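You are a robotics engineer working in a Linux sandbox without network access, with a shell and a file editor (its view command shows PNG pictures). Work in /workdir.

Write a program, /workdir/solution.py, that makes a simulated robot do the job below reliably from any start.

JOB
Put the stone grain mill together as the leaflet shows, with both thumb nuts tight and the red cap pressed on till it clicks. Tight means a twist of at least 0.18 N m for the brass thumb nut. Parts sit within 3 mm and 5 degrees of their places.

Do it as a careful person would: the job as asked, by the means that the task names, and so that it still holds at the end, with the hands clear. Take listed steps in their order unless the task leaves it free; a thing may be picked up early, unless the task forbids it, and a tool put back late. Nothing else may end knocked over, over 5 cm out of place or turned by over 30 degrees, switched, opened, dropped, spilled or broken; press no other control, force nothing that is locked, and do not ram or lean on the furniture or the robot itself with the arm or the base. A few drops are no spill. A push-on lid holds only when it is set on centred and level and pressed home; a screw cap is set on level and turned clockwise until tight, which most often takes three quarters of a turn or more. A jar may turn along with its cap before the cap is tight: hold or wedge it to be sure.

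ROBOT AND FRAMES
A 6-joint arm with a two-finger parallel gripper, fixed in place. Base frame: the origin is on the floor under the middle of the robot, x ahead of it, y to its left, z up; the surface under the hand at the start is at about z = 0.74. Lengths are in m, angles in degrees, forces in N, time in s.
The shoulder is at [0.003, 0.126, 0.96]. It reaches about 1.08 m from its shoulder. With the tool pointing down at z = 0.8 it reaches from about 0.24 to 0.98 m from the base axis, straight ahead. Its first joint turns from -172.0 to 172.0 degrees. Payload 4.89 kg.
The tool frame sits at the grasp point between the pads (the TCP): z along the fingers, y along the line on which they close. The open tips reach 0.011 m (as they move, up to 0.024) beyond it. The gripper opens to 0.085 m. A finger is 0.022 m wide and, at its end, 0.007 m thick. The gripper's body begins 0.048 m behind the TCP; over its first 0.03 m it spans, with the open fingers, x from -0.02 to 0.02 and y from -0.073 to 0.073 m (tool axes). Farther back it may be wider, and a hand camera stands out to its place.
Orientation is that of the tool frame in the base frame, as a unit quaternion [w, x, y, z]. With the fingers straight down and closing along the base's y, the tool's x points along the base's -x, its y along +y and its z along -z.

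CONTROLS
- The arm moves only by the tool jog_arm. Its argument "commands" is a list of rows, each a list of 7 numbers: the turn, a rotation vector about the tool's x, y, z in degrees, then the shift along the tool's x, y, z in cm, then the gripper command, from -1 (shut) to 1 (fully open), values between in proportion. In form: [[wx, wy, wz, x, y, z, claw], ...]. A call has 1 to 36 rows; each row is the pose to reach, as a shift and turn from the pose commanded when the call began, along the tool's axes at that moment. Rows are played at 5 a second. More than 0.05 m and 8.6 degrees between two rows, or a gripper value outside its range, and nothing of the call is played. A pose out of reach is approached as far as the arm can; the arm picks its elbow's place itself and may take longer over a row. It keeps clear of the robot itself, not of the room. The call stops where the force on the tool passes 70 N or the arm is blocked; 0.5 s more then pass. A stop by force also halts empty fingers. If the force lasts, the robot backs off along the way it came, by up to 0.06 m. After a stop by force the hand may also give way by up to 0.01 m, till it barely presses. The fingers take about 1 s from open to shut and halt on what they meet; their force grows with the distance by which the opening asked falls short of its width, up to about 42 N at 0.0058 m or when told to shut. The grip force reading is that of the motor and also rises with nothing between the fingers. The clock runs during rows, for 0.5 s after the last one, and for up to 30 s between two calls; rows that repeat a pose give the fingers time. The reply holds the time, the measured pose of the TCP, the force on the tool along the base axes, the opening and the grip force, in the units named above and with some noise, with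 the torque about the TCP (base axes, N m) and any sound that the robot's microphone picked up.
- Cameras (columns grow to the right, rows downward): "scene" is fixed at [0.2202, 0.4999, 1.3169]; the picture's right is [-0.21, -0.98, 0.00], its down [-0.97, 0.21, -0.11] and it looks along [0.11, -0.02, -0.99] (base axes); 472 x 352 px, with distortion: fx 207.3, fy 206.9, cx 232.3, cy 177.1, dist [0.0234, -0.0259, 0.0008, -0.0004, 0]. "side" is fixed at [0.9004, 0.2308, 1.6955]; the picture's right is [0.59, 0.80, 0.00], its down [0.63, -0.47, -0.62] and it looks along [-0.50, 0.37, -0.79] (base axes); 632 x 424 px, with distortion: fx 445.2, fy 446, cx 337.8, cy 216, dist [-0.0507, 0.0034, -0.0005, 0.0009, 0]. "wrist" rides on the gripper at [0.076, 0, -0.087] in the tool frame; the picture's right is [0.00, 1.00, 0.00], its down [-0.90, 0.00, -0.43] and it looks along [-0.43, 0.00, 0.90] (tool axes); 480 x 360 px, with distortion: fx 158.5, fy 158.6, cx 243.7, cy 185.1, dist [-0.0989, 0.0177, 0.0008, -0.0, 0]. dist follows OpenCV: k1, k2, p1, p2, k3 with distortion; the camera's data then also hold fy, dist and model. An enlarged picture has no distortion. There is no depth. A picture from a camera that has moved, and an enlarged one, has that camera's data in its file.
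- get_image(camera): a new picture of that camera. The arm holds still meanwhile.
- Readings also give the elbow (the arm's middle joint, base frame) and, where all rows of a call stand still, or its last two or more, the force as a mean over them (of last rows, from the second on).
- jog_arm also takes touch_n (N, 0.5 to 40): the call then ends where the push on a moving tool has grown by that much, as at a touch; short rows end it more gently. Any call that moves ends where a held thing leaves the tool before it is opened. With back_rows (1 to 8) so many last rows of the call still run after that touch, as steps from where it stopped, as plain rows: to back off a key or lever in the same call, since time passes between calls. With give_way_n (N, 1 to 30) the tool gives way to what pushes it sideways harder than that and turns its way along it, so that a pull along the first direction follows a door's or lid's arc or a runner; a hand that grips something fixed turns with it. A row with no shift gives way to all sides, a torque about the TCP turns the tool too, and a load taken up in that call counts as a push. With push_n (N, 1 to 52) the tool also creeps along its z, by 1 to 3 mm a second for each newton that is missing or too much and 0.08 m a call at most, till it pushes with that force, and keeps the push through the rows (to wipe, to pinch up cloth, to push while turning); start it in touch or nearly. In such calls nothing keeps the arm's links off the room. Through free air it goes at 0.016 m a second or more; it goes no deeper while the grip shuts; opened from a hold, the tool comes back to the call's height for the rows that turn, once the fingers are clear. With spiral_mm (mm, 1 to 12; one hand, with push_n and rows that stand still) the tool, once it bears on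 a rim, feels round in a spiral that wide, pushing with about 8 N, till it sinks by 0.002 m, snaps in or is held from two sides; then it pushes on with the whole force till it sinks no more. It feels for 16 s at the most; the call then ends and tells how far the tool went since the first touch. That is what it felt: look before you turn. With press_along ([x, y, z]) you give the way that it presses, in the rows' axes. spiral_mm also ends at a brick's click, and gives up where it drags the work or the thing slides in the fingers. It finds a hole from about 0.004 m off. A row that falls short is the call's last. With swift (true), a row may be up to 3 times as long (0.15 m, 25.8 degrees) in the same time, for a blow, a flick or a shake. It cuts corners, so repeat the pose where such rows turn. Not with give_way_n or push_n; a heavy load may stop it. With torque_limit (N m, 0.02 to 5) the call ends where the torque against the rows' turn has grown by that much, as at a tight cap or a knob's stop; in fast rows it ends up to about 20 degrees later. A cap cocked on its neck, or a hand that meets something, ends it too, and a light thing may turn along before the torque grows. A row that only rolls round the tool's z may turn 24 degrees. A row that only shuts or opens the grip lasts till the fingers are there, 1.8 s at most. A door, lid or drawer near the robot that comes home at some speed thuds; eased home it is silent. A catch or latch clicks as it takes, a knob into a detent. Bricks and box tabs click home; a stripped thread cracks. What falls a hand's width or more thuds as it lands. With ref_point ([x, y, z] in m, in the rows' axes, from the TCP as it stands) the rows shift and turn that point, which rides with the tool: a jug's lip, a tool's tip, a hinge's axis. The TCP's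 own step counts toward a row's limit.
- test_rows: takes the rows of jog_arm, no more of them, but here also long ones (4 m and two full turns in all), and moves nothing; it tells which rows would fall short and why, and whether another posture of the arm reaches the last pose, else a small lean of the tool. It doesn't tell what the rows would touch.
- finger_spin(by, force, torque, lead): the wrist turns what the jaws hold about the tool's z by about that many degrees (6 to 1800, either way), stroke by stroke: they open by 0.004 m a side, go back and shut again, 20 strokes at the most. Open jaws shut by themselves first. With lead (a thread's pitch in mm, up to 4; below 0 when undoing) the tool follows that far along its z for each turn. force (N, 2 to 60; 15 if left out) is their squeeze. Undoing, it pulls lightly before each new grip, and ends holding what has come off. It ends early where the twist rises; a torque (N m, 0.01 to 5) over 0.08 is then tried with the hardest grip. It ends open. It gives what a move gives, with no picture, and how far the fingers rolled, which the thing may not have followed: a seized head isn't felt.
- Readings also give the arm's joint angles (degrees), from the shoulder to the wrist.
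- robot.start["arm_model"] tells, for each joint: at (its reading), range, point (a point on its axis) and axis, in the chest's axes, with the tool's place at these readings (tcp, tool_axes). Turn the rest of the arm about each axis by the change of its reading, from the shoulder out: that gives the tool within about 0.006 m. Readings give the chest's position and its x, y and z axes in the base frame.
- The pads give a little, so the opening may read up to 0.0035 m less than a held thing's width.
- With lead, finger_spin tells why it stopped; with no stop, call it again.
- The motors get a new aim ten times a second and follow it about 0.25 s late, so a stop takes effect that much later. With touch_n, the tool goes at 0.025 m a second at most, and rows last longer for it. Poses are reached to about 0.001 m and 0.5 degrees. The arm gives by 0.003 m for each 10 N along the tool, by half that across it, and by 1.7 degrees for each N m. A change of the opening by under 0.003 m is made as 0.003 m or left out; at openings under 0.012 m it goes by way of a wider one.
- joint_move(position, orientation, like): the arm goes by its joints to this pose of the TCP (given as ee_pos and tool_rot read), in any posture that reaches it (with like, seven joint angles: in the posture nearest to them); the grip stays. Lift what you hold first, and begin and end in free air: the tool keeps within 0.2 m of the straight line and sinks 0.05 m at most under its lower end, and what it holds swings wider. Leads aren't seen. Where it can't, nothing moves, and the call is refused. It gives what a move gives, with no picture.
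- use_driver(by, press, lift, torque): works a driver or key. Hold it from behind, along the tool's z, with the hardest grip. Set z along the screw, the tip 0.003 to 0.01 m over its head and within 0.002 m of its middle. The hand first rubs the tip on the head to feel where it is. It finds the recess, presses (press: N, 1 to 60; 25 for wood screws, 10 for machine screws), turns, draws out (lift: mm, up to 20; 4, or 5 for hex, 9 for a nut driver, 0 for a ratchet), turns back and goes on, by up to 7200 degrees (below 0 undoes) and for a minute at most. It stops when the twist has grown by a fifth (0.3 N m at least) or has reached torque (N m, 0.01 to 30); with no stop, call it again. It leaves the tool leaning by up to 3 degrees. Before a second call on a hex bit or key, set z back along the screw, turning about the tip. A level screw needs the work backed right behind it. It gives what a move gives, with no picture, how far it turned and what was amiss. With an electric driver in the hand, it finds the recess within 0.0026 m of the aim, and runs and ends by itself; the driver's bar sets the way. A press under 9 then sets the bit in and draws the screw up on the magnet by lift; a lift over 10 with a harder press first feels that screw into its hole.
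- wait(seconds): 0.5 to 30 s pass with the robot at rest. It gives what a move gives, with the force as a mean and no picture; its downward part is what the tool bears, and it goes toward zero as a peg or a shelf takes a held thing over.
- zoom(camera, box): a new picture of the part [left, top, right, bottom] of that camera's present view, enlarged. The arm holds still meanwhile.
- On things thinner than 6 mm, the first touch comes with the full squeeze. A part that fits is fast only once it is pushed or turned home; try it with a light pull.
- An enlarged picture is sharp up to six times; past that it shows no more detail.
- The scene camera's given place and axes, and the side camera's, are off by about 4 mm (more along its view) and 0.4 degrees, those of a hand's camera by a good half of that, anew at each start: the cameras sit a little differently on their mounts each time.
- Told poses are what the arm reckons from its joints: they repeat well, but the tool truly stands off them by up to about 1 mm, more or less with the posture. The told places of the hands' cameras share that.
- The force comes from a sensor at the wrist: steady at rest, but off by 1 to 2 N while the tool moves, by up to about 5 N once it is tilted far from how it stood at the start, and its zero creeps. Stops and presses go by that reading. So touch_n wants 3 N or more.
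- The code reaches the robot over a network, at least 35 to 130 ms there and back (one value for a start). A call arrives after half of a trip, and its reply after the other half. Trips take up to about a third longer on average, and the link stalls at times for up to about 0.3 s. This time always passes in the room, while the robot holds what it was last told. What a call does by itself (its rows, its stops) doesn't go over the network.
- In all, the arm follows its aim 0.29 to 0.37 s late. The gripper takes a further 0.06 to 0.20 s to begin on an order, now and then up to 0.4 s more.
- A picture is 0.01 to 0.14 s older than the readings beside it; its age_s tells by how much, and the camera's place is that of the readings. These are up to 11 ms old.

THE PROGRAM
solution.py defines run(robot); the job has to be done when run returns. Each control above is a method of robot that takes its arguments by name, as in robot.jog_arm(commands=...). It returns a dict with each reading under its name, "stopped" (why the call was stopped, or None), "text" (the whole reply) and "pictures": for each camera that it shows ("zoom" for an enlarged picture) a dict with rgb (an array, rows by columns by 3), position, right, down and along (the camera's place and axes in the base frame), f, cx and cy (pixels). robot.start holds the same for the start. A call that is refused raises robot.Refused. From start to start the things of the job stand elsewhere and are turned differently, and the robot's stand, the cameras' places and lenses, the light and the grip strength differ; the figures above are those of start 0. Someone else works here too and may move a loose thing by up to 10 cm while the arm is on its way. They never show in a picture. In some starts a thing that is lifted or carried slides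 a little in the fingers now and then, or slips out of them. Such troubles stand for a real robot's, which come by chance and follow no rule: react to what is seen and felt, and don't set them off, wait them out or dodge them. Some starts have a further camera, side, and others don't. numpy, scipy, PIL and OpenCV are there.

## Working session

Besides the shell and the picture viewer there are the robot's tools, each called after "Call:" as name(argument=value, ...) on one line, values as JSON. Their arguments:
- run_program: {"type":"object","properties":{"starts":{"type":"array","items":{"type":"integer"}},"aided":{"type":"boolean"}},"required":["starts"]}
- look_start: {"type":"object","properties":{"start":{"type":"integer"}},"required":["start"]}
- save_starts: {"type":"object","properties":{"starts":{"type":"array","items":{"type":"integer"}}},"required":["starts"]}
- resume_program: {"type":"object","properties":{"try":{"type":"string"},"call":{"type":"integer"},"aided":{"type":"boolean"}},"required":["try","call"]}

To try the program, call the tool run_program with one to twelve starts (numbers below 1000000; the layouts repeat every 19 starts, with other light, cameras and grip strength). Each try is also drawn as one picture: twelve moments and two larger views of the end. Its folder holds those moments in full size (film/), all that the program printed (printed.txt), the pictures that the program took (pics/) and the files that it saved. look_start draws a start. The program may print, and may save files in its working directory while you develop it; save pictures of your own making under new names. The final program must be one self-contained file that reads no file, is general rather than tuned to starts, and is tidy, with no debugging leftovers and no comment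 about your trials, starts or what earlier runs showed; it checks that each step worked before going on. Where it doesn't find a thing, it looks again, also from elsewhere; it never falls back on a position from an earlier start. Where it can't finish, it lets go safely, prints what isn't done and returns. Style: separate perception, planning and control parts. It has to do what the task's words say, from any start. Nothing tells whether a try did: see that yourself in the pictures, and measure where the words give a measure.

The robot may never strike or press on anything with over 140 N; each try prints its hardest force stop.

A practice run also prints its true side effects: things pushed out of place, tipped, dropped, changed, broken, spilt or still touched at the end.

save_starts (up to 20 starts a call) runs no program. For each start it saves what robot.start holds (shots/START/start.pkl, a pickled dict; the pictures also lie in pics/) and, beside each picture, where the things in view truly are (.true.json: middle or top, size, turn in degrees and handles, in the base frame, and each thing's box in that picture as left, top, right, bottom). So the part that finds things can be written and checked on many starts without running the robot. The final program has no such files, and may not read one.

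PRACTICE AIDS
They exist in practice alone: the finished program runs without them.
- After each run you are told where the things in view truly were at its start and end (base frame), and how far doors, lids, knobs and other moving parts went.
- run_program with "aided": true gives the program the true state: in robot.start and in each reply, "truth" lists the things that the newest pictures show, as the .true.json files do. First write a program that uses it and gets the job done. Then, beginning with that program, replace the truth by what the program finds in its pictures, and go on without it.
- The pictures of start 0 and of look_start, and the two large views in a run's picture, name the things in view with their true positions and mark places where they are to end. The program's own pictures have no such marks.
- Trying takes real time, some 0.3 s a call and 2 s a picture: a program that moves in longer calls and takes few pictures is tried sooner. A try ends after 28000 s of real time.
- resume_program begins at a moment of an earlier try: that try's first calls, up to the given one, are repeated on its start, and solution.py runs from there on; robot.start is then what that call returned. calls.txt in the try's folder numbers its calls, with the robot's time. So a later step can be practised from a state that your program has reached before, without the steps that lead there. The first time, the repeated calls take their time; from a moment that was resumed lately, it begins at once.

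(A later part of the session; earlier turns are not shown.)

Call:
run_program(starts=[174,175,176,177,178,179,180,181,182,183,184,185], aided=true)

```text
start 174: the program ran to its end; ended at 1632 s after 666 calls; force stops 0; side effects: none; picture: runs/040_start174/film.png
truly, at the start (base frame, m): beech mill stand middle [0.311, 0.711, 0.851], turned -10.0 degrees; bronze bush middle [0.445, 0.63, 0.765], turned -144.0 degrees; flat-sided bed stone middle [-0.025, 0.655, 0.762], turned 0.0 degrees; steel spindle middle [-0.008, 0.77, 0.84], turned 0.0 degrees; white spacer ring middle [-0.029, 0.551, 0.756], turned -55.0 degrees; round runner stone middle [0.09, 0.655, 0.768], turned 0.0 degrees; beech casing middle [0.495, 0.768, 0.781], turned -9.0 degrees; copper hopper middle [0.665, 0.745, 0.778], turned 0.0 degrees; dark bridge bar middle [0.59, 0.635, 0.758], turned 0.0 degrees; black crank middle [0.094, 0.77, 0.789], turned 0.0 degrees; flour catcher middle [0.308, 0.522, 0.77], turned -21.0 degrees; black sleeve middle [0.399, 0.58, 0.777], turned -177.0 degrees; black sleeve middle [0.485, 0.675, 0.777], turned -89.0 degrees; brass thumb nut middle [0.611, 0.581, 0.759], turned 21.0 degrees; brass thumb nut middle [0.514, 0.589, 0.759], turned -146.0 degrees; red spindle cap middle [0.421, 0.498, 0.759], turned -34.0 degrees
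truly, at the end (base frame, m): beech mill stand middle [0.311, 0.711, 0.851], turned -10.0 degrees; bronze bush middle [0.311, 0.711, 0.813], turned -149.0 degrees; flat-sided bed stone middle [0.312, 0.711, 0.824], turned -10.0 degrees; steel spindle middle [0.312, 0.711, 0.89], turned -11.0 degrees; white spacer ring middle [0.312, 0.711, 0.83], turned -16.0 degrees; round runner stone middle [0.312, 0.71, 0.851], turned 170.0 degrees; beech casing middle [0.311, 0.71, 0.843], turned -2.0 degrees; copper hopper middle [0.311, 0.711, 0.892], turned 4.0 degrees; dark bridge bar middle [0.312, 0.711, 0.93], turned -10.0 degrees; black crank middle [0.358, 0.702, 0.969], turned -11.0 degrees; flour catcher middle [0.305, 0.678, 0.778], turned -10.0 degrees; black sleeve middle [0.245, 0.723, 0.899], turned 176.0 degrees; black sleeve middle [0.378, 0.699, 0.899], turned -107.0 degrees; brass thumb nut middle [0.378, 0.699, 0.943], turned 1.0 degrees; brass thumb nut middle [0.244, 0.723, 0.943], turned -178.0 degrees; red spindle cap middle [0.312, 0.711, 0.973], turned -38.0 degrees
!!! SETBACK the fingers missed the casing #279
END real 1417 s, cpu 145, sim 1632 s, calls 666

start 175: the program ran to its end; ended at 1660 s after 694 calls; force stops 0; side effects: none; picture: runs/040_start175/film.png
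truly, at the start (base frame, m): beech mill stand middle [0.482, 0.404, 0.851], turned -97.0 degrees; bronze bush middle [0.345, 0.61, 0.765], turned 87.0 degrees; flat-sided bed stone middle [0.125, 0.505, 0.762], turned 0.0 degrees; steel spindle middle [0.142, 0.62, 0.84], turned 0.0 degrees; white spacer ring middle [0.096, 0.386, 0.756], turned 110.0 degrees; round runner stone middle [0.24, 0.505, 0.768], turned 0.0 degrees; beech casing middle [0.683, 0.616, 0.781], turned -122.0 degrees; copper hopper middle [0.85, 0.622, 0.778], turned -92.0 degrees; dark bridge bar middle [0.74, 0.485, 0.758], turned 0.0 degrees; black crank middle [0.471, 0.565, 0.764], turned 45.0 degrees; flour catcher middle [0.302, 0.352, 0.77], turned 79.0 degrees; black sleeve middle [0.622, 0.499, 0.777], turned -71.0 degrees; black sleeve middle [0.584, 0.523, 0.777], turned -8.0 degrees; brass thumb nut middle [0.829, 0.357, 0.759], turned -81.0 degrees; brass thumb nut middle [0.607, 0.434, 0.759], turned -89.0 degrees; red spindle cap middle [0.759, 0.337, 0.759], turned 27.0 degrees
truly, at the end (base frame, m): beech mill stand middle [0.482, 0.404, 0.851], turned -97.0 degrees; bronze bush middle [0.482, 0.404, 0.813], turned 94.0 degrees; flat-sided bed stone middle [0.482, 0.404, 0.824], turned -97.0 degrees; steel spindle middle [0.482, 0.404, 0.89], turned -9.0 degrees; white spacer ring middle [0.482, 0.404, 0.83], turned 146.0 degrees; round runner stone middle [0.482, 0.404, 0.851], turned -98.0 degrees; beech casing middle [0.482, 0.403, 0.843], turned -104.0 degrees; copper hopper middle [0.481, 0.403, 0.892], turned -125.0 degrees; dark bridge bar middle [0.482, 0.404, 0.93], turned 83.0 degrees; black crank middle [0.475, 0.358, 0.969], turned -99.0 degrees; flour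 catcher middle [0.448, 0.409, 0.778], turned -97.0 degrees; black sleeve middle [0.491, 0.471, 0.899], turned -76.0 degrees; black sleeve middle [0.473, 0.336, 0.899], turned -32.0 degrees; brass thumb nut middle [0.473, 0.337, 0.943], turned -110.0 degrees; brass thumb nut middle [0.491, 0.471, 0.943], turned -130.0 degrees; red spindle cap middle [0.482, 0.404, 0.973], turned 26.0 degrees
!!! SETBACK the part has slipped out of the fingers #316
END real 1401 s, cpu 160, sim 1660 s, calls 694

start 176: the program ran to its end; ended at 1747 s after 721 calls; force stops 0; side effects: none; picture: runs/040_start176/film.png
truly, at the start (base frame, m): beech mill stand middle [0.43, 0.57, 0.851], turned 0.0 degrees; bronze bush middle [0.547, 0.481, 0.765], turned -27.0 degrees; flat-sided bed stone middle [0.075, 0.505, 0.762], turned 0.0 degrees; steel spindle middle [0.092, 0.62, 0.84], turned 0.0 degrees; white spacer ring middle [0.135, 0.394, 0.756], turned 157.0 degrees; round runner stone middle [0.19, 0.505, 0.768], turned 0.0 degrees; beech casing middle [0.61, 0.585, 0.781], turned -125.0 degrees; copper hopper middle [0.791, 0.606, 0.778], turned 165.0 degrees; dark bridge bar middle [0.69, 0.485, 0.758], turned 0.0 degrees; black crank middle [0.269, 0.432, 0.764], turned -96.0 degrees; flour catcher middle [0.394, 0.406, 0.77], turned 132.0 degrees; black sleeve middle [0.79, 0.439, 0.777], turned -12.0 degrees; black sleeve middle [0.808, 0.384, 0.777], turned 95.0 degrees; brass thumb nut middle [0.744, 0.439, 0.759], turned 13.0 degrees; brass thumb nut middle [0.656, 0.442, 0.759], turned 98.0 degrees; red spindle cap middle [0.642, 0.341, 0.759], turned -167.0 degrees
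truly, at the end (base frame, m): beech mill stand middle [0.43, 0.57, 0.851], turned 0.0 degrees; bronze bush middle [0.43, 0.57, 0.813], turned -30.0 degrees; flat-sided bed stone middle [0.43, 0.57, 0.824], turned -1.0 degrees; steel spindle middle [0.431, 0.57, 0.89], turned -2.0 degrees; white spacer ring middle [0.43, 0.57, 0.83], turned -22.0 degrees; round runner stone middle [0.43, 0.569, 0.851], turned -2.0 degrees; beech casing middle [0.43, 0.57, 0.843], turned -129.0 degrees; copper hopper middle [0.43, 0.57, 0.892], turned 173.0 degrees; dark bridge bar middle [0.43, 0.57, 0.93], turned 0.0 degrees; black crank middle [0.477, 0.569, 0.969], turned -2.0 degrees; flour catcher middle [0.43, 0.537, 0.778], turned 0.0 degrees; black sleeve middle [0.362, 0.571, 0.899], turned -20.0 degrees; black sleeve middle [0.498, 0.57, 0.899], turned 90.0 degrees; brass thumb nut middle [0.498, 0.57, 0.943], turned -10.0 degrees; brass thumb nut middle [0.362, 0.57, 0.943], turned 69.0 degrees; red spindle cap middle [0.431, 0.57, 0.973], turned -164.0 degrees
!!! SETBACK the bronze bush isn't where it was #91
!!! SETBACK the part has slipped out of the fingers #477
END real 1499 s, cpu 168, sim 1747 s, calls 721

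start 177: the program ran to its end; ended at 1621 s after 685 calls; force stops 0; side effects: none; picture: runs/040_start177/film.png
truly, at the start (base frame, m): beech mill stand middle [0.553, 0.512, 0.851], turned 65.0 degrees; bronze bush middle [0.467, 0.285, 0.765], turned 15.0 degrees; flat-sided bed stone middle [0.175, 0.455, 0.762], turned 0.0 degrees; steel spindle middle [0.192, 0.57, 0.84], turned 0.0 degrees; white spacer ring middle [0.159, 0.334, 0.756], turned 46.0 degrees; round runner stone middle [0.29, 0.455, 0.768], turned 0.0 degrees; beech casing middle [0.72, 0.545, 0.781], turned 0.0 degrees; copper hopper middle [0.905, 0.539, 0.778], turned -22.0 degrees; dark bridge bar middle [0.911, 0.431, 0.758], turned -177.0 degrees; black crank middle [0.329, 0.573, 0.787], turned 95.0 degrees; flour catcher middle [0.581, 0.324, 0.77], turned 41.0 degrees; black sleeve middle [0.833, 0.334, 0.777], turned 51.0 degrees; black sleeve middle [0.882, 0.29, 0.777], turned -54.0 degrees; brass thumb nut middle [0.79, 0.318, 0.759], turned 79.0 degrees; red spindle cap middle [0.386, 0.434, 0.759], turned 36.0 degrees; spindle rest middle [0.26, 0.57, 0.762], turned 0.0 degrees
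truly, at the end (base frame, m): beech mill stand middle [0.553, 0.512, 0.851], turned 65.0 degrees; bronze bush middle [0.553, 0.512, 0.813], turned 15.0 degrees; flat-sided bed stone middle [0.552, 0.511, 0.824], turned -115.0 degrees; steel spindle middle [0.553, 0.512, 0.89], turned -24.0 degrees; white spacer ring middle [0.552, 0.512, 0.83], turned 80.0 degrees; round runner stone middle [0.552, 0.511, 0.851], turned -114.0 degrees; beech casing middle [0.553, 0.513, 0.843], turned -179.0 degrees; copper hopper middle [0.553, 0.513, 0.892], turned -7.0 degrees; dark bridge bar middle [0.553, 0.512, 0.93], turned -115.0 degrees; black crank middle [0.572, 0.554, 0.969], turned 66.0 degrees; flour catcher middle [0.584, 0.498, 0.778], turned 65.0 degrees; black sleeve middle [0.524, 0.45, 0.899], turned 42.0 degrees; black sleeve middle [0.582, 0.573, 0.899], turned -55.0 degrees; brass thumb nut middle [0.582, 0.573, 0.943], turned 57.0 degrees; brass thumb nut middle [0.525, 0.45, 0.943], turned -125.0 degrees; red spindle cap middle [0.553, 0.513, 0.973], turned 40.0 degrees
!!! SETBACK the casing isn't where it was #35
END real 1397 s, cpu 131, sim 1621 s, calls 685

start 178: the program ran to its end; ended at 1551 s after 634 calls; force stops 0; side effects: none; picture: runs/040_start178/film.png
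truly, at the start (base frame, m): beech mill stand middle [0.282, 0.584, 0.851], turned -172.0 degrees; bronze bush middle [0.266, 0.353, 0.765], turned 30.0 degrees; flat-sided bed stone middle [0.058, 0.327, 0.762], turned -163.0 degrees; steel spindle middle [-0.008, 0.57, 0.84], turned 0.0 degrees; white spacer ring middle [-0.025, 0.351, 0.756], turned 173.0 degrees; round runner stone middle [0.09, 0.455, 0.768], turned 0.0 degrees; beech casing middle [0.488, 0.55, 0.781], turned -179.0 degrees; copper hopper middle [0.614, 0.57, 0.778], turned -178.0 degrees; dark bridge bar middle [0.642, 0.368, 0.758], turned 80.0 degrees; black crank middle [0.094, 0.57, 0.789], turned 0.0 degrees; flour catcher middle [0.185, 0.346, 0.77], turned 0.0 degrees; black sleeve middle [0.573, 0.304, 0.777], turned 178.0 degrees; black sleeve middle [0.312, 0.401, 0.777], turned -127.0 degrees; brass thumb nut middle [0.361, 0.317, 0.759], turned -92.0 degrees; brass thumb nut middle [0.712, 0.427, 0.759], turned -35.0 degrees; red spindle cap middle [0.456, 0.464, 0.759], turned 82.0 degrees
truly, at the end (base frame, m): beech mill stand middle [0.282, 0.584, 0.851], turned -172.0 degrees; bronze bush middle [0.282, 0.584, 0.813], turned 33.0 degrees; flat-sided bed stone middle [0.283, 0.584, 0.824], turned -172.0 degrees; steel spindle middle [0.282, 0.584, 0.89], turned 9.0 degrees; white spacer ring middle [0.282, 0.584, 0.83], turned 22.0 degrees; round runner stone middle [0.283, 0.584, 0.851], turned 9.0 degrees; beech casing middle [0.281, 0.584, 0.843], turned 178.0 degrees; copper hopper middle [0.282, 0.584, 0.892], turned -178.0 degrees; dark bridge bar middle [0.282, 0.584, 0.93], turned 8.0 degrees; black crank middle [0.236, 0.577, 0.969], turned -171.0 degrees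; flour catcher middle [0.277, 0.618, 0.778], turned -172.0 degrees; black sleeve middle [0.215, 0.575, 0.899], turned 171.0 degrees; black sleeve middle [0.35, 0.594, 0.899], turned -126.0 degrees; brass thumb nut middle [0.215, 0.574, 0.943], turned -119.0 degrees; brass thumb nut middle [0.349, 0.594, 0.943], turned -70.0 degrees; red spindle cap middle [0.282, 0.584, 0.973], turned 83.0 degrees
END real 1397 s, cpu 135, sim 1551 s, calls 634

start 179: the program ran to its end; ended at 1588 s after 682 calls; force stops 0; side effects: none; picture: runs/040_start179/film.png
truly, at the start (base frame, m): beech mill stand middle [0.361, 0.621, 0.851], turned 86.0 degrees; bronze bush middle [0.393, 0.42, 0.765], turned 4.0 degrees; flat-sided bed stone middle [-0.025, 0.555, 0.762], turned 0.0 degrees; steel spindle middle [-0.008, 0.67, 0.84], turned 0.0 degrees; white spacer ring middle [0.003, 0.45, 0.756], turned -13.0 degrees; round runner stone middle [0.09, 0.555, 0.768], turned 0.0 degrees; beech casing middle [0.52, 0.645, 0.781], turned 0.0 degrees; copper hopper middle [0.692, 0.662, 0.778], turned 142.0 degrees; dark bridge bar middle [0.59, 0.535, 0.758], turned 0.0 degrees; black crank middle [0.186, 0.634, 0.764], turned 102.0 degrees; flour catcher middle [0.276, 0.397, 0.77], turned -72.0 degrees; black sleeve middle [0.614, 0.386, 0.777], turned -161.0 degrees; black sleeve middle [0.706, 0.507, 0.777], turned -134.0 degrees; brass thumb nut middle [0.289, 0.494, 0.759], turned -156.0 degrees; brass thumb nut middle [0.487, 0.452, 0.759], turned -60.0 degrees; red spindle cap middle [0.43, 0.475, 0.759], turned -67.0 degrees
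truly, at the end (base frame, m): beech mill stand middle [0.361, 0.621, 0.851], turned 86.0 degrees; bronze bush middle [0.361, 0.621, 0.813], turned 5.0 degrees; flat-sided bed stone middle [0.361, 0.621, 0.824], turned -94.0 degrees; steel spindle middle [0.361, 0.621, 0.89], turned -2.0 degrees; white spacer ring middle [0.361, 0.62, 0.83], turned 11.0 degrees; round runner stone middle [0.36, 0.62, 0.851], turned -92.0 degrees; beech casing middle [0.362, 0.621, 0.843], turned 10.0 degrees; copper hopper middle [0.362, 0.622, 0.892], turned 148.0 degrees; dark bridge bar middle [0.361, 0.621, 0.93], turned 86.0 degrees; black crank middle [0.363, 0.667, 0.969], turned 88.0 degrees; flour catcher middle [0.395, 0.618, 0.778], turned 86.0 degrees; black sleeve middle [0.356, 0.553, 0.899], turned -163.0 degrees; black sleeve middle [0.366, 0.689, 0.899], turned -138.0 degrees; brass thumb nut middle [0.366, 0.689, 0.943], turned -175.0 degrees; brass thumb nut middle [0.356, 0.553, 0.943], turned -93.0 degrees; red spindle cap middle [0.361, 0.621, 0.973], turned -69.0 degrees
END real 1406 s, cpu 141, sim 1588 s, calls 682

start 180: the program ran to its end; ended at 1888 s after 834 calls; force stops 0; side effects: none; picture: runs/040_start180/film.png
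truly, at the start (base frame, m): beech mill stand middle [0.355, 0.72, 0.851], turned -94.0 degrees; bronze bush middle [0.368, 0.587, 0.765], turned -102.0 degrees; flat-sided bed stone middle [0.025, 0.655, 0.762], turned 0.0 degrees; steel spindle middle [0.042, 0.77, 0.84], turned 0.0 degrees; white spacer ring middle [0.024, 0.552, 0.756], turned 80.0 degrees; round runner stone middle [0.14, 0.655, 0.768], turned 0.0 degrees; beech casing middle [0.57, 0.745, 0.781], turned 0.0 degrees; copper hopper middle [0.759, 0.748, 0.778], turned -115.0 degrees; dark bridge bar middle [0.58, 0.503, 0.758], turned 179.0 degrees; black crank middle [0.144, 0.77, 0.789], turned 0.0 degrees; flour catcher middle [0.235, 0.507, 0.77], turned -121.0 degrees; black sleeve middle [0.475, 0.773, 0.777], turned -44.0 degrees; black sleeve middle [0.424, 0.59, 0.777], turned -68.0 degrees; brass thumb nut middle [0.727, 0.585, 0.759], turned -151.0 degrees; brass thumb nut middle [0.409, 0.505, 0.759], turned -168.0 degrees; red spindle cap middle [0.611, 0.623, 0.759], turned -174.0 degrees
truly, at the end (base frame, m): beech mill stand middle [0.377, 0.694, 0.851], turned -96.0 degrees; bronze bush middle [0.377, 0.695, 0.813], turned 0.0 degrees; flat-sided bed stone middle [0.377, 0.695, 0.824], turned 84.0 degrees; steel spindle middle [0.377, 0.695, 0.89], turned -5.0 degrees; white spacer ring middle [0.377, 0.695, 0.83], turned 117.0 degrees; round runner stone middle [0.378, 0.695, 0.851], turned 84.0 degrees; beech casing middle [0.378, 0.695, 0.843], turned -8.0 degrees; copper hopper middle [0.379, 0.695, 0.892], turned -111.0 degrees; dark bridge bar middle [0.377, 0.695, 0.93], turned -96.0 degrees; black crank middle [0.373, 0.649, 0.969], turned -95.0 degrees;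 flour catcher middle [0.343, 0.697, 0.778], turned -96.0 degrees; black sleeve middle [0.371, 0.627, 0.899], turned -153.0 degrees; black sleeve middle [0.384, 0.762, 0.899], turned -72.0 degrees; brass thumb nut middle [0.384, 0.762, 0.943], turned -176.0 degrees; brass thumb nut middle [0.371, 0.627, 0.943], turned 172.0 degrees; red spindle cap middle [0.377, 0.694, 0.973], turned -176.0 degrees
!!! SETBACK the bed stone isn't where it was #177
!!! SETBACK the part has slipped out of the fingers #207
!!! SETBACK the part has slipped out of the fingers #346
!!! SETBACK the part has slipped out of the fingers #590
END real 1660 s, cpu 207, sim 1888 s, calls 834

start 181: the program ran to its end; ended at 1928 s after 741 calls; force stops 0; side effects: none; picture: runs/040_start181/film.png
truly, at the start (base frame, m): beech mill stand middle [0.503, 0.733, 0.851], turned 11.0 degrees; bronze bush middle [0.337, 0.721, 0.765], turned 174.0 degrees; flat-sided bed stone middle [0.125, 0.655, 0.762], turned 0.0 degrees; steel spindle middle [0.142, 0.77, 0.84], turned 0.0 degrees; white spacer ring middle [0.098, 0.533, 0.756], turned 57.0 degrees; round runner stone middle [0.24, 0.655, 0.768], turned 0.0 degrees; beech casing middle [0.688, 0.748, 0.781], turned 12.0 degrees; copper hopper middle [0.854, 0.695, 0.778], turned -95.0 degrees; dark bridge bar middle [0.705, 0.659, 0.758], turned -178.0 degrees; black crank middle [0.244, 0.77, 0.789], turned 0.0 degrees; flour catcher middle [0.367, 0.501, 0.77], turned 23.0 degrees; black sleeve middle [0.847, 0.489, 0.777], turned -15.0 degrees; black sleeve middle [0.412, 0.609, 0.777], turned 138.0 degrees; brass thumb nut middle [0.586, 0.487, 0.759], turned -78.0 degrees; brass thumb nut middle [0.671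, 0.508, 0.759], turned -6.0 degrees; red spindle cap middle [0.523, 0.516, 0.759], turned 84.0 degrees
truly, at the end (base frame, m): beech mill stand middle [0.491, 0.708, 0.851], turned -2.0 degrees; bronze bush middle [0.49, 0.707, 0.813], turned 153.0 degrees; flat-sided bed stone middle [0.491, 0.708, 0.824], turned -1.0 degrees; steel spindle middle [0.491, 0.708, 0.89], turned -2.0 degrees; white spacer ring middle [0.49, 0.708, 0.83], turned 25.0 degrees; round runner stone middle [0.49, 0.708, 0.851], turned -1.0 degrees; beech casing middle [0.49, 0.708, 0.843], turned 10.0 degrees; copper hopper middle [0.491, 0.709, 0.892], turned -43.0 degrees; dark bridge bar middle [0.491, 0.708, 0.93], turned 178.0 degrees; black crank middle [0.538, 0.706, 0.969], turned -2.0 degrees; flour catcher middle [0.49, 0.674, 0.778], turned -2.0 degrees; black sleeve middle [0.423, 0.71, 0.899], turned 89.0 degrees; black sleeve middle [0.558, 0.706, 0.899], turned 142.0 degrees; brass thumb nut middle [0.423, 0.71, 0.943], turned -104.0 degrees; brass thumb nut middle [0.559, 0.706, 0.943], turned -28.0 degrees; red spindle cap middle [0.492, 0.708, 0.973], turned 87.0 degrees
END real 1695 s, cpu 131, sim 1928 s, calls 741

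start 182: the program ran to its end; ended at 1663 s after 678 calls; force stops 0; side effects: none; picture: runs/040_start182/film.png
truly, at the start (base frame, m): beech mill stand middle [0.405, 0.65, 0.851], turned 178.0 degrees; bronze bush middle [0.589, 0.56, 0.765], turned -56.0 degrees; flat-sided bed stone middle [0.096, 0.484, 0.762], turned 170.0 degrees; steel spindle middle [0.142, 0.72, 0.84], turned 0.0 degrees; white spacer ring middle [0.17, 0.493, 0.756], turned 97.0 degrees; round runner stone middle [0.24, 0.605, 0.768], turned 0.0 degrees; beech casing middle [0.603, 0.464, 0.781], turned -102.0 degrees; copper hopper middle [0.844, 0.694, 0.778], turned 129.0 degrees; dark bridge bar middle [0.74, 0.585, 0.758], turned 0.0 degrees; black crank middle [0.425, 0.526, 0.764], turned -167.0 degrees; flour catcher middle [0.338, 0.441, 0.77], turned -89.0 degrees; black sleeve middle [0.851, 0.462, 0.777], turned -98.0 degrees; black sleeve middle [0.473, 0.436, 0.777], turned 165.0 degrees; brass thumb nut middle [0.645, 0.682, 0.759], turned 39.0 degrees; brass thumb nut middle [0.62, 0.607, 0.759], turned 179.0 degrees; red spindle cap middle [0.421, 0.462, 0.759], turned -153.0 degrees
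truly, at the end (base frame, m): beech mill stand middle [0.405, 0.65, 0.851], turned 178.0 degrees; bronze bush middle [0.406, 0.65, 0.813], turned -56.0 degrees; flat-sided bed stone middle [0.406, 0.65, 0.824], turned 178.0 degrees; steel spindle middle [0.406, 0.65, 0.89], turned -3.0 degrees; white spacer ring middle [0.405, 0.65, 0.83], turned 54.0 degrees; round runner stone middle [0.406, 0.65, 0.851], turned -4.0 degrees; beech casing middle [0.406, 0.65, 0.843], turned -99.0 degrees; copper hopper middle [0.407, 0.651, 0.892], turned 177.0 degrees; dark bridge bar middle [0.406, 0.65, 0.93], turned -2.0 degrees; black crank middle [0.359, 0.652, 0.969], turned 177.0 degrees; flour catcher middle [0.406, 0.683, 0.778], turned 178.0 degrees; black sleeve middle [0.473, 0.647, 0.899], turned -95.0 degrees; black sleeve middle [0.338, 0.652, 0.899], turned 154.0 degrees; brass thumb nut middle [0.473, 0.647, 0.943], turned 8.0 degrees; brass thumb nut middle [0.337, 0.652, 0.943], turned 159.0 degrees; red spindle cap middle [0.405, 0.65, 0.973], turned -154.0 degrees
END real 1455 s, cpu 136, sim 1663 s, calls 678

start 183: the program ran to its end; ended at 2344 s after 837 calls; force stops 0; side effects: none; picture: runs/040_start183/film.png
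truly, at the start (base frame, m): beech mill stand middle [0.267, 0.788, 0.851], turned -4.0 degrees; bronze bush middle [0.378, 0.648, 0.765], turned 164.0 degrees; flat-sided bed stone middle [-0.025, 0.655, 0.762], turned 0.0 degrees; steel spindle middle [-0.008, 0.77, 0.84], turned 0.0 degrees; white spacer ring middle [-0.009, 0.536, 0.756], turned -106.0 degrees; round runner stone middle [0.09, 0.655, 0.768], turned 0.0 degrees; beech casing middle [0.532, 0.726, 0.781], turned 111.0 degrees; copper hopper middle [0.692, 0.715, 0.778], turned 148.0 degrees; dark bridge bar middle [0.509, 0.56, 0.758], turned -65.0 degrees; black crank middle [0.169, 0.62, 0.764], turned -94.0 degrees; flour catcher middle [0.266, 0.559, 0.77], turned -176.0 degrees; black sleeve middle [0.38, 0.496, 0.777], turned 137.0 degrees; black sleeve middle [0.349, 0.596, 0.777], turned 77.0 degrees; brass thumb nut middle [0.636, 0.524, 0.759], turned 49.0 degrees; brass thumb nut middle [0.686, 0.557, 0.759], turned -1.0 degrees; red spindle cap middle [0.317, 0.653, 0.759], turned 145.0 degrees
truly, at the end (base frame, m): beech mill stand middle [0.267, 0.788, 0.851], turned -4.0 degrees; bronze bush middle [0.267, 0.788, 0.813], turned 147.0 degrees; flat-sided bed stone middle [0.267, 0.788, 0.824], turned -5.0 degrees; steel spindle middle [0.267, 0.788, 0.89], turned -4.0 degrees; white spacer ring middle [0.267, 0.788, 0.83], turned -39.0 degrees; round runner stone middle [0.267, 0.788, 0.851], turned 177.0 degrees; beech casing middle [0.266, 0.788, 0.843], turned 109.0 degrees; copper hopper middle [0.266, 0.788, 0.892], turned 146.0 degrees; dark bridge bar middle [0.267, 0.789, 0.93], turned 176.0 degrees; black crank middle [0.046, 0.822, 0.769], turned 171.0 degrees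; flour catcher middle [0.265, 0.754, 0.778], turned -5.0 degrees; black sleeve middle [0.335, 0.783, 0.899], turned 160.0 degrees; black sleeve middle [0.198, 0.793, 0.899], turned 64.0 degrees; brass thumb nut middle [0.335, 0.783, 0.943], turned 24.0 degrees; brass thumb nut middle [0.199, 0.793, 0.943], turned -39.0 degrees; red spindle cap middle [0.317, 0.653, 0.759], turned 145.0 degrees
!!! SETBACK the bed stone isn't where it was #136
!!! SETBACK the part has slipped out of the fingers #385
!!! SETBACK the part has slipped out of the fingers #687
!!! SETBACK no way is found to move the crank #702
!!! SETBACK no way is found to move the crank #716
!!! SETBACK the crank isn't where it was #749
!!! SETBACK the crank isn't where it was #763
!!! SETBACK the crank isn't where it was #777
!!! SETBACK the crank isn't where it was #809
Not done: crank, red cap; the crank isn't where it was.
!!! SETBACK the crank isn't where it was #835
END real 2189 s, cpu 671, sim 2344 s, calls 837

start 184: the program ran to its end; ended at 1733 s after 746 calls; force stops 0; side effects: none; picture: runs/040_start184/film.png
truly, at the start (base frame, m): beech mill stand middle [0.332, 0.534, 0.851], turned -178.0 degrees; bronze bush middle [0.266, 0.425, 0.765], turned -85.0 degrees; flat-sided bed stone middle [-0.021, 0.366, 0.762], turned -155.0 degrees; steel spindle middle [-0.008, 0.62, 0.84], turned 0.0 degrees; white spacer ring middle [0.049, 0.366, 0.756], turned -89.0 degrees; round runner stone middle [0.09, 0.505, 0.768], turned 0.0 degrees; beech casing middle [0.671, 0.587, 0.781], turned 93.0 degrees; copper hopper middle [0.678, 0.378, 0.778], turned 81.0 degrees; dark bridge bar middle [0.59, 0.485, 0.758], turned 0.0 degrees; black crank middle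 [0.144, 0.666, 0.758], turned -9.0 degrees; flour catcher middle [0.158, 0.341, 0.77], turned -101.0 degrees; black sleeve middle [0.525, 0.572, 0.777], turned -106.0 degrees; black sleeve middle [0.277, 0.353, 0.777], turned -64.0 degrees; brass thumb nut middle [0.357, 0.411, 0.759], turned 81.0 degrees; brass thumb nut middle [0.566, 0.396, 0.759], turned -179.0 degrees; red spindle cap middle [0.501, 0.405, 0.759], turned -176.0 degrees
truly, at the end (base frame, m): beech mill stand middle [0.332, 0.534, 0.851], turned -178.0 degrees; bronze bush middle [0.333, 0.534, 0.813], turned -74.0 degrees; flat-sided bed stone middle [0.332, 0.534, 0.824], turned -178.0 degrees; steel spindle middle [0.332, 0.534, 0.89], turned 0.0 degrees; white spacer ring middle [0.333, 0.533, 0.83], turned 108.0 degrees; round runner stone middle [0.333, 0.534, 0.851], turned -1.0 degrees; beech casing middle [0.333, 0.535, 0.843], turned 95.0 degrees; copper hopper middle [0.333, 0.536, 0.892], turned 83.0 degrees; dark bridge bar middle [0.332, 0.534, 0.93], turned 2.0 degrees; black crank middle [0.286, 0.534, 0.969], turned -180.0 degrees; flour catcher middle [0.331, 0.568, 0.778], turned -178.0 degrees; black sleeve middle [0.265, 0.531, 0.899], turned -110.0 degrees; black sleeve middle [0.4, 0.536, 0.899], turned -59.0 degrees; brass thumb nut middle [0.4, 0.537, 0.943], turned 46.0 degrees; brass thumb nut middle [0.264, 0.531, 0.943], turned 156.0 degrees; red spindle cap middle [0.332, 0.534, 0.973], turned -175.0 degrees
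!!! SETBACK the part has slipped out of the fingers #119
END real 1503 s, cpu 180, sim 1733 s, calls 746

start 185: the program ran to its end; ended at 1714 s after 720 calls; force stops 0; side effects: none; picture: runs/040_start185/film.png
truly, at the start (base frame, m): beech mill stand middle [0.272, 0.708, 0.851], turned 13.0 degrees; bronze bush middle [0.337, 0.474, 0.765], turned -60.0 degrees; flat-sided bed stone middle [-0.025, 0.605, 0.762], turned 0.0 degrees; steel spindle middle [-0.008, 0.72, 0.84], turned 0.0 degrees; white spacer ring middle [0.055, 0.483, 0.756], turned -23.0 degrees; round runner stone middle [0.09, 0.605, 0.768], turned 0.0 degrees; beech casing middle [0.52, 0.695, 0.781], turned 0.0 degrees; copper hopper middle [0.714, 0.72, 0.778], turned 14.0 degrees; dark bridge bar middle [0.626, 0.597, 0.758], turned -14.0 degrees; black crank middle [0.094, 0.72, 0.789], turned 0.0 degrees; flour catcher middle [0.267, 0.544, 0.77], turned -93.0 degrees; black sleeve middle [0.184, 0.46, 0.777], turned -151.0 degrees; black sleeve middle [0.443, 0.564, 0.777], turned -103.0 degrees; brass thumb nut middle [0.602, 0.67, 0.759], turned 28.0 degrees; brass thumb nut middle [0.697, 0.507, 0.759], turned 10.0 degrees; red spindle cap middle [0.431, 0.46, 0.759], turned 110.0 degrees
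truly, at the end (base frame, m): beech mill stand middle [0.272, 0.708, 0.851], turned 13.0 degrees; bronze bush middle [0.273, 0.708, 0.813], turned -65.0 degrees; flat-sided bed stone middle [0.273, 0.708, 0.824], turned 14.0 degrees; steel spindle middle [0.273, 0.708, 0.89], turned 15.0 degrees; white spacer ring middle [0.273, 0.707, 0.83], turned -179.0 degrees; round runner stone middle [0.272, 0.708, 0.851], turned -164.0 degrees; beech casing middle [0.273, 0.708, 0.843], turned 42.0 degrees; copper hopper middle [0.273, 0.709, 0.892], turned 34.0 degrees; dark bridge bar middle [0.273, 0.708, 0.93], turned 13.0 degrees; black crank middle [0.318, 0.721, 0.969], turned 15.0 degrees; flour catcher middle [0.28, 0.674, 0.778], turned 13.0 degrees; black sleeve middle [0.339, 0.723, 0.899], turned -145.0 degrees; black sleeve middle [0.206, 0.692, 0.899], turned -99.0 degrees; brass thumb nut middle [0.206, 0.692, 0.943], turned -46.0 degrees; brass thumb nut middle [0.339, 0.723, 0.943], turned -10.0 degrees; red spindle cap middle [0.273, 0.709, 0.973], turned 106.0 degrees
!!! SETBACK the part has slipped out of the fingers #285
!!! SETBACK the part has slipped out of the fingers #569
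END real 1507 s, cpu 190, sim 1714 s, calls 720
```

```bash
cd /workdir; ls; ls runs | tail -20; wc -l src/*.py; cat dev/build.sh
```

```text
all_truth.txt
dev
m1.png
m2.png
m3.png
pics
runs
shots
solution.py
src
start0
039_start165
039_start166
039_start167
039_start168
039_start170
039_start171
039_start172
039_start173
040_start174
040_start175
040_start176
040_start177
040_start178
040_start179
040_start180
040_start181
040_start182
040_start183
040_start184
040_start185
    10 src/0_head.py
   202 src/a_geometry.py
   210 src/b_shapes.py
   221 src/c_vision.py
   158 src/d_search.py
   357 src/e_scene.py
   114 src/f_kinematics.py
   517 src/g_planner.py
   113 src/h_arm.py
   295 src/i_worker.py
   224 src/j_job.py
  2421 total
#!/bin/bash
# usage: build.sh [extra dev files...]
cd /workdir; cat src/*.py "$@" > solution.py; python3 -c "import ast;ast.parse(open('solution.py').read())"; wc -l solution.py
```

```bash
cd /workdir; grep -n "" runs/040_start183/log.txt | sed -n '1,400p' | tail -150
```

```text
251:    see bridge bar #474 e0.75 p0.63 s0.83 d[ 0.57 -0.76  0.65 -0.14  0.19  0.03]
252:    see bridge bar #481 e0.73 p0.34 s0.59 d[-0.1  -0.37  0.67  0.09  0.1  -0.58]
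253:    in hand  d [-0.15 -0.38 -0.25 -0.03  0.07  0.58] true-believed [0.06 0.86 0.52] tilt 0/0.7
254:  held bridge bar hold 0 w 27.9 lean 1 F [ 0.06 -0.66 -1.24]
255:place ['bridge bar'] #482 t=1017
256:    review stand e0.50 p0.79 s0.09
257:    see bridge bar #485 e0.70 p0.49 s0.59 d[-0.43  0.05  0.57  0.33  0.1   0.14]
258:    see bridge bar #485 e0.70 p0.50 s0.59 d[-0.12  0.01  0.05  0.07  0.05  0.14]
259:    in hand  d [ 0.2   0.02 -0.19 -0.08  0.07 -0.14] true-believed [0.26 0.37 1.02] tilt 1/0.3
260:  trim err [0.22 0.62 0.04] [0.11 0.08 0.1 ]
261:    #490 jog_ar [5] touch at[  0.17   0.73 172.24] F=[-0.39 -0.84  3.81] T=[ 0.08 -0.01  0.02] w=27.9 
262:  LOWER bridge bar gap 0.2 in stand [  0.06   0.73 172.24] yaw 0.0 tilt 0.3 F [-0.39 -0.84  3.81]
263:inspect ['bridge bar'] #492 t=1041
264:    see stand #497 e0.66 p0.84 s0.28 d[ 0.16 -0.01 -0.28 -0.04  0.04 -0.01]
265:    see bridge bar #497 e0.74 p0.56 s0.72 d[ 0.3   0.66  0.22 -0.6   0.32 -0.06]
266:  INSPECT bridge bar [ 0.27  0.6   0.22 -0.6   0.32 -0.04]
267:  TRUE dark bridge bar [ -0.1   1.  178. ] foot 172 yaw 180.0 tilt 0 | stand [0.267, 0.788, 0.851] -4.0
268:do ['thumb nut'] #497 t=1045
269:    see stand #503 e0.62 p0.74 s0.16 d[-0.02  0.45  0.12 -0.04 -0.01  0.13]
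270:pick ['thumb nut'] #503 t=1052
271:    see thumb nut #508 e0.55 p0.73 s0.79 d[ 0.08  0.27  0.39  0.02 -0.11  0.58]
272:    improved thumb nut e0.58 p0.73 s0.79 d[-0.05  0.02  0.11 -0.05 -0.1   4.48]
273:    see thumb nut #517 e0.61 p0.61 s0.76 d[ 0.83 -0.23 -1.4   0.06 -0.43  0.01]
274:    in hand  d [ 0.21 -0.18  0.08 -0.18 -0.41 -0.02] true-believed [-0.11 -0.19  0.09] tilt 0/0.5
275:  held thumb nut hold 0 w 26.8 lean -0 F [ 0.18 -0.19 -1.16]
276:place ['thumb nut'] #518 t=1079
277:    review stand e0.58 p0.71 s0.19
278:    see thumb nut #521 e0.64 p0.43 s0.76 d[ 1.07 -0.11 -1.61 -0.25  0.32  0.01]
279:    see thumb nut #521 e0.64 p0.42 s0.76 d[-0.1  -0.01 -0.04  0.07  0.31  0.  ]
280:    in hand  d [ 0.04 -0.06  0.08  0.33  0.11  0.03] true-believed [-0.58  0.59  1.21] tilt 1/0.5
281:  trim err [-0.51  0.12  0.08] [-0.22 -0.1  -0.09]
282:    #526 jog_ar [5] touch at[ 68.    -0.18 191.68] F=[-0.1  0.2 -0.2] T=[-0.09 -0.12  0.01] w=26.8 
283:  LOWER thumb nut gap 0.2 in stand [ 68.01  -0.24 191.68] yaw 10.1 tilt 0.1 F [-0.1  0.2 -0.2]
284:inspect ['thumb nut'] #528 t=1097
285:    see stand #533 e0.59 p0.79 s0.17 d[ 0.24 -0.02 -0.16 -0.01 -0.01 -0.01]
286:    see thumb nut #533 e0.67 p0.65 s0.78 d[ 0.12 -0.03 -0.15 -0.42  0.23  0.18]
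287:  INSPECT thumb nut [ 0.1  -0.07  7.35 -0.46  0.16  0.27]
288:  TRUE brass thumb nut [ 68.2  -0.2 199. ] foot 191 yaw 55.0 tilt 0 | stand [0.267, 0.788, 0.851] -4.0
289:spin_nut ['thumb nut'] #533 t=1101
290:    #538 finger [1800, 25, 1.25, 0.28] None at F=[ 0.2  -0.52 -0.42] T=[0.01 0.02 0.01] w=41.2 
291:      tool z 216.89013500793862 ['fingers rolled: 1000.0']
292:inspect ['thumb nut'] #539 t=1180
293:    see stand #544 e0.65 p0.69 s0.39 d[-0.25  0.26 -0.01 -0.11 -0.01 -0.08]
294:    see thumb nut #544 e0.67 p0.62 s0.78 d[ 0.17 -0.04 -3.45 -0.   -0.84 -0.14]
295:  INSPECT thumb nut [ 0.28  0.01  3.9   0.14 -0.83 -0.05]
296:  TRUE brass thumb nut [ 68.2  -0.2 195. ] foot 188 yaw 137.0 tilt 0 | stand [0.267, 0.788, 0.851] -4.0
297:spin_nut ['thumb nut'] #544 t=1184
298:    #551 finger [1800, 25, 1.25, 0.28] None at F=[ 0.09 -0.29 -0.19] T=[0.01 0.03 0.  ] w=41.2 
299:      tool z 213.99013500793862 ['fingers rolled: 900.0']
300:inspect ['thumb nut'] #552 t=1264
301:    see stand #557 e0.66 p0.66 s0.39 d[-0.05  0.15 -0.04 -0.08  0.   -0.06]
302:    see thumb nut #557 e0.70 p0.59 s0.78 d[ 0.22  0.   -2.98 -0.16 -1.29 -0.1 ]
303:  INSPECT thumb nut [ 0.39  0.05  0.93  0.06 -1.3  -0.02]
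304:  TRUE brass thumb nut [ 68.2  -0.2 192. ] foot 185 yaw -42.0 tilt 0 | stand [0.267, 0.788, 0.851] -4.0
305:spin_nut ['thumb nut'] #557 t=1268
306:    #562 finger [1800, 25, 1.25, 0.28] the twist at the wrist rose to the torque asked for at F=[ 0.09 -0.17 -0.28] T=[0.03 0.02 0.01] w=41.2 
307:      tool z 213.1901350079386 ['fingers rolled: 276.0']
308:inspect ['thumb nut'] #563 t=1316
309:    see stand #568 e0.71 p0.68 s0.38 d[ 0.44 -0.18 -0.43 -0.02  0.01  0.13]
310:    see thumb nut #568 e0.65 p0.68 s0.79 d[ 0.43  0.1  -1.86 -0.44  0.38  0.19]
311:  INSPECT thumb nut [ 0.36  0.11 -0.93 -0.5   0.3   0.27]
312:  TRUE brass thumb nut [ 68.2  -0.2 191. ] foot 184 yaw 28.0 tilt 0 | stand [0.267, 0.788, 0.851] -4.0
313:do ['thumb nut'] #568 t=1320
314:    see stand #574 e0.62 p0.75 s0.36 d[-0.41 -0.2  -0.04 -0.03  0.02 -0.13]
315:pick ['thumb nut'] #574 t=1327
316:    see thumb nut #579 e0.58 p0.68 s0.78 d[ 0.13  0.64  0.65 -0.22 -0.22  1.94]
317:    see thumb nut #587 e0.61 p0.54 s0.78 d[ 1.   -0.17 -0.82  0.84 -1.45 -0.01]
318:    in hand  d [-0.24 -0.26  0.02 -0.18 -0.12  0.01] true-believed [ 0.28  0.99 -0.11] tilt 1/0.0
319:  held thumb nut hold 0 w 27.6 lean 0 F [-0.02 -0.11 -1.08]
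320:place ['thumb nut'] #588 t=1356
321:    review stand e0.57 p0.72 s0.34
322:    see thumb nut #592 e0.59 p0.39 s0.78 d[ 1.44  0.15 -1.49  0.75 -2.24  0.02]
323:    see thumb nut #592 e0.60 p0.38 s0.78 d[-0.06 -0.   -0.05  0.01  0.97  0.01]
324:    in hand  d [-0.04  0.02  0.05 -0.04 -0.01 -0.  ] true-believed [ 0.46 -0.09  0.04] tilt 1/0.1
325:  trim err [-0.46  0.02 -0.25] [0.03 0.08 0.2 ]
326:    #595 jog_ar [5] touch at[-67.65  -0.06 191.35] F=[0.7 0.1 0.3] T=[-0.02 -0.02  0.02] w=27.6 
327:  LOWER thumb nut gap -0.2 in stand [-67.63  -0.11 191.35] yaw 39.8 tilt 0.2 F [0.7 0.1 0.3]
328:inspect ['thumb nut'] #597 t=1376
329:    see stand #602 e0.62 p0.75 s0.32 d[ 0.16 -0.08  0.19 -0.01 -0.04 -0.  ]
330:    see thumb nut #602 e0.68 p0.65 s0.78 d[ 0.15  0.01 -0.35  0.21  0.82  0.04]
331:  INSPECT thumb nut [ 0.01  0.06  7.15 -0.36  0.76 -0.16]
332:  TRUE brass thumb nut [-68.2   0.2 199. ] foot 191 yaw -1.0 tilt 0 | stand [0.267, 0.788, 0.851] -4.0
333:spin_nut ['thumb nut'] #602 t=1380
334:    #609 finger [1800, 25, 1.25, 0.28] None at F=[ 0.09 -0.8  -0.1 ] T=[ 0.06 -0.02 -0.01] w=41.2 
335:      tool z 217.49013500793856 ['fingers rolled: 1020.0']
336:inspect ['thumb nut'] #610 t=1463
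337:    see stand #615 e0.72 p0.85 s0.37 d[-0.29  0.44 -0.27 -0.03 -0.    0.09]
338:    see thumb nut #615 e0.67 p0.65 s0.79 d[-0.    0.18 -2.94  0.57  0.47  0.58]
339:  INSPECT thumb nut [-0.21  0.16  4.21  0.14  0.73  0.37]
340:  TRUE brass thumb nut [-68.2   0.2 195. ] foot 188 yaw 59.0 tilt 0 | stand [0.267, 0.788, 0.851] -4.0
341:spin_nut ['thumb nut'] #615 t=1467
342:    #622 finger [1800, 25, 1.25, 0.28] None at F=[ 0.14 -0.61 -0.09] T=[ 0.06 -0.04  0.  ] w=41.2 
343:      tool z 215.49013500793856 ['fingers rolled: 900.0']
344:inspect ['thumb nut'] #623 t=1546
345:    see stand #628 e0.72 p0.82 s0.37 d[-0.15  0.16  0.08 -0.03 -0.   -0.04]
346:    see thumb nut #628 e0.67 p0.67 s0.79 d[ 0.1   0.29 -3.    0.62  0.06  0.19]
347:  INSPECT thumb nut [-0.16  0.34  1.21  0.44  0.44 -0.02]
348:  TRUE brass thumb nut [-68.2   0.2 192. ] foot 185 yaw -120.0 tilt 0 | stand [0.267, 0.788, 0.851] -4.0
349:spin_nut ['thumb nut'] #628 t=1551
350:    #634 finger [1800, 25, 1.25, 0.28] the twist at the wrist rose to the torque asked for at F=[ 0.28 -0.56 -0.09] T=[ 0.1   0.04 -0.01] w=41.2 
351:      tool z 214.29013500793857 ['fingers rolled: 250.0']
352:inspect ['thumb nut'] #635 t=1600
353:    see stand #640 e0.66 p0.75 s0.46 d[ 0.37 -0.39 -0.5  -0.03  0.06 -0.26]
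354:    see thumb nut #640 e0.63 p0.76 s0.78 d[ 0.05  0.17 -1.43  0.34  0.67  0.71]
355:  INSPECT thumb nut [-0.17  0.14 -0.22 -0.17  0.73  0.5 ]
356:  TRUE brass thumb nut [-68.2   0.2 191. ] foot 184 yaw -35.0 tilt 0 | stand [0.267, 0.788, 0.851] -4.0
357:do ['crank'] #640 t=1604
358:pick ['crank'] #640 t=1604
359:    see crank #645 e0.69 p0.64 s0.89 d[-0.09 -0.43  0.04 -0.18  0.5  -0.75]
360:    review stand e0.62 p0.54 s0.55
361:    see crank #654 e0.67 p0.40 s0.64 d[ 0.22  0.35 -0.01  0.7   0.21  0.45]
362:    in hand  d [-0.14 -0.27 -0.43  0.3  -0.41 -0.24] true-believed [-0.67 -0.22  0.33] tilt 87/87.3
363:  held crank hold 1 w 25.6 lean -52 F [ 1.68  0.53 -3.13]
364:set_down [] #655 t=1632
365:    see holder #661 e0.75 p0.78 s0.61 d[-0.43 -0.46  0.86 -0.21 -0.46 -0.12]
366:    review stand e0.63 p0.74 s0.24
367:    see crank #664 e0.78 p0.54 s0.68 d[ 0.01  0.16  0.2  -0.09 -0.11 -0.22]
368:    see crank #664 e0.78 p0.55 s0.64 d[-0.01  0.13  0.12 -0.15 -0.05 -0.23]
369:    in hand  d [ 0.13  0.03 -0.03 -0.19  0.06  0.09] true-believed [-0.1  -0.18  0.28] tilt 0/0.3
370:  trim err [-0.3   0.19 -0.29] [-0.15 -0.05  0.16]
371:  LOWER crank gap -0.8 in stand [-216.74  -35.26    4.31] yaw 154.3 tilt 0.6 F [-0.9  1.3  1.3]
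372:    see stand #674 e0.64 p0.73 s0.23 d[ 0.03  0.46  0.1   0.   -0.05  0.25]
373:    see spindle #674 e0.62 p0.56 s0.30 d[ 0.25  0.08 -0.74  0.13  0.12  2.2 ]
374:pick ['crank'] #674 t=1674
375:    see crank #679 e0.67 p0.48 s0.91 d[ 1.25 -1.58 -2.51  4.23  4.08  1.04]
376:    see crank #685 e0.61 p0.42 s0.58 d[-0.12 -0.4  -0.22  0.35 -0.32 -0.43]
377:    in hand  d [ 0.25 -0.19  0.07 -0.23 -0.16  0.48] true-believed [-0.83  0.58  0.37] tilt 6/6.3
378:  held crank hold 8 w 16.0 lean 5 F [ 0.27 -0.76 -2.08]
379:place ['crank'] #686 t=1700
380:    #687 jog_ar [] stopped in row 6: the held thing left the tool; the commanded pose is now the measured one at[-215.75  -35.27  170.31] F=[ 0.2 -0.9 -0.2] T=[ 0.09  0.02 -0.03] w=0.0 
381:!!! SETBACK the part has slipped out of the fingers #687
382:do ['crank'] #689 t=1706
383:find_missing ['crank'] #689
384:   crank found [ 46.08 821.84  17.8 ] yaw 171.3 tilt 101.0 cpu 60 [([0.046, 0.822, 0.769], 107)]
385:    see crank #702 e0.63 p0.65 s0.93 d[-0.24 -0.58  0.33  2.21 -0.06  0.08]
386:!!! SETBACK no way is found to move the crank #702
387:do ['crank'] #703 t=1777
388:find_missing ['crank'] #703
389:   crank found [ 46.28 821.97  16.55] yaw 171.3 tilt 103.2 cpu 53 [([0.046, 0.822, 0.769], 107)]
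390:    see crank #716 e0.64 p0.64 s0.93 d[-0.29  0.12 -0.26  1.35  0.03  0.26]
391:!!! SETBACK no way is found to move the crank #716
392:do ['crank'] #717 t=1845
393:find_missing ['crank'] #717
394:   crank found [515.67 854.72  10.36] yaw -175.1 tilt 107.8 cpu 106 [([0.046, 0.822, 0.769], 107)]
395:    see stand #744 e0.55 p0.71 s0.31 d[ 0.28  0.36 -0.22  0.    0.01  0.31]
396:    see stand #744 e0.54 p0.71 s0.31 d[ 0.26  0.34 -0.11  0.    0.02  0.25]
397:    see stand #744 e0.54 p0.71 s0.31 d[ 0.02  0.07 -0.18  0.    0.01  0.08]
398:    see spindle #744 e0.56 p0.68 s0.28 d[ 0.01  0.55  0.91 -0.12 -0.06 -0.43]
399:pick ['crank'] #744 t=1957
400:    see crank #749 e0.42 p0.61 s0.77 d[-2.88 16.87  0.08 -3.81 -0.57 -5.31]
```

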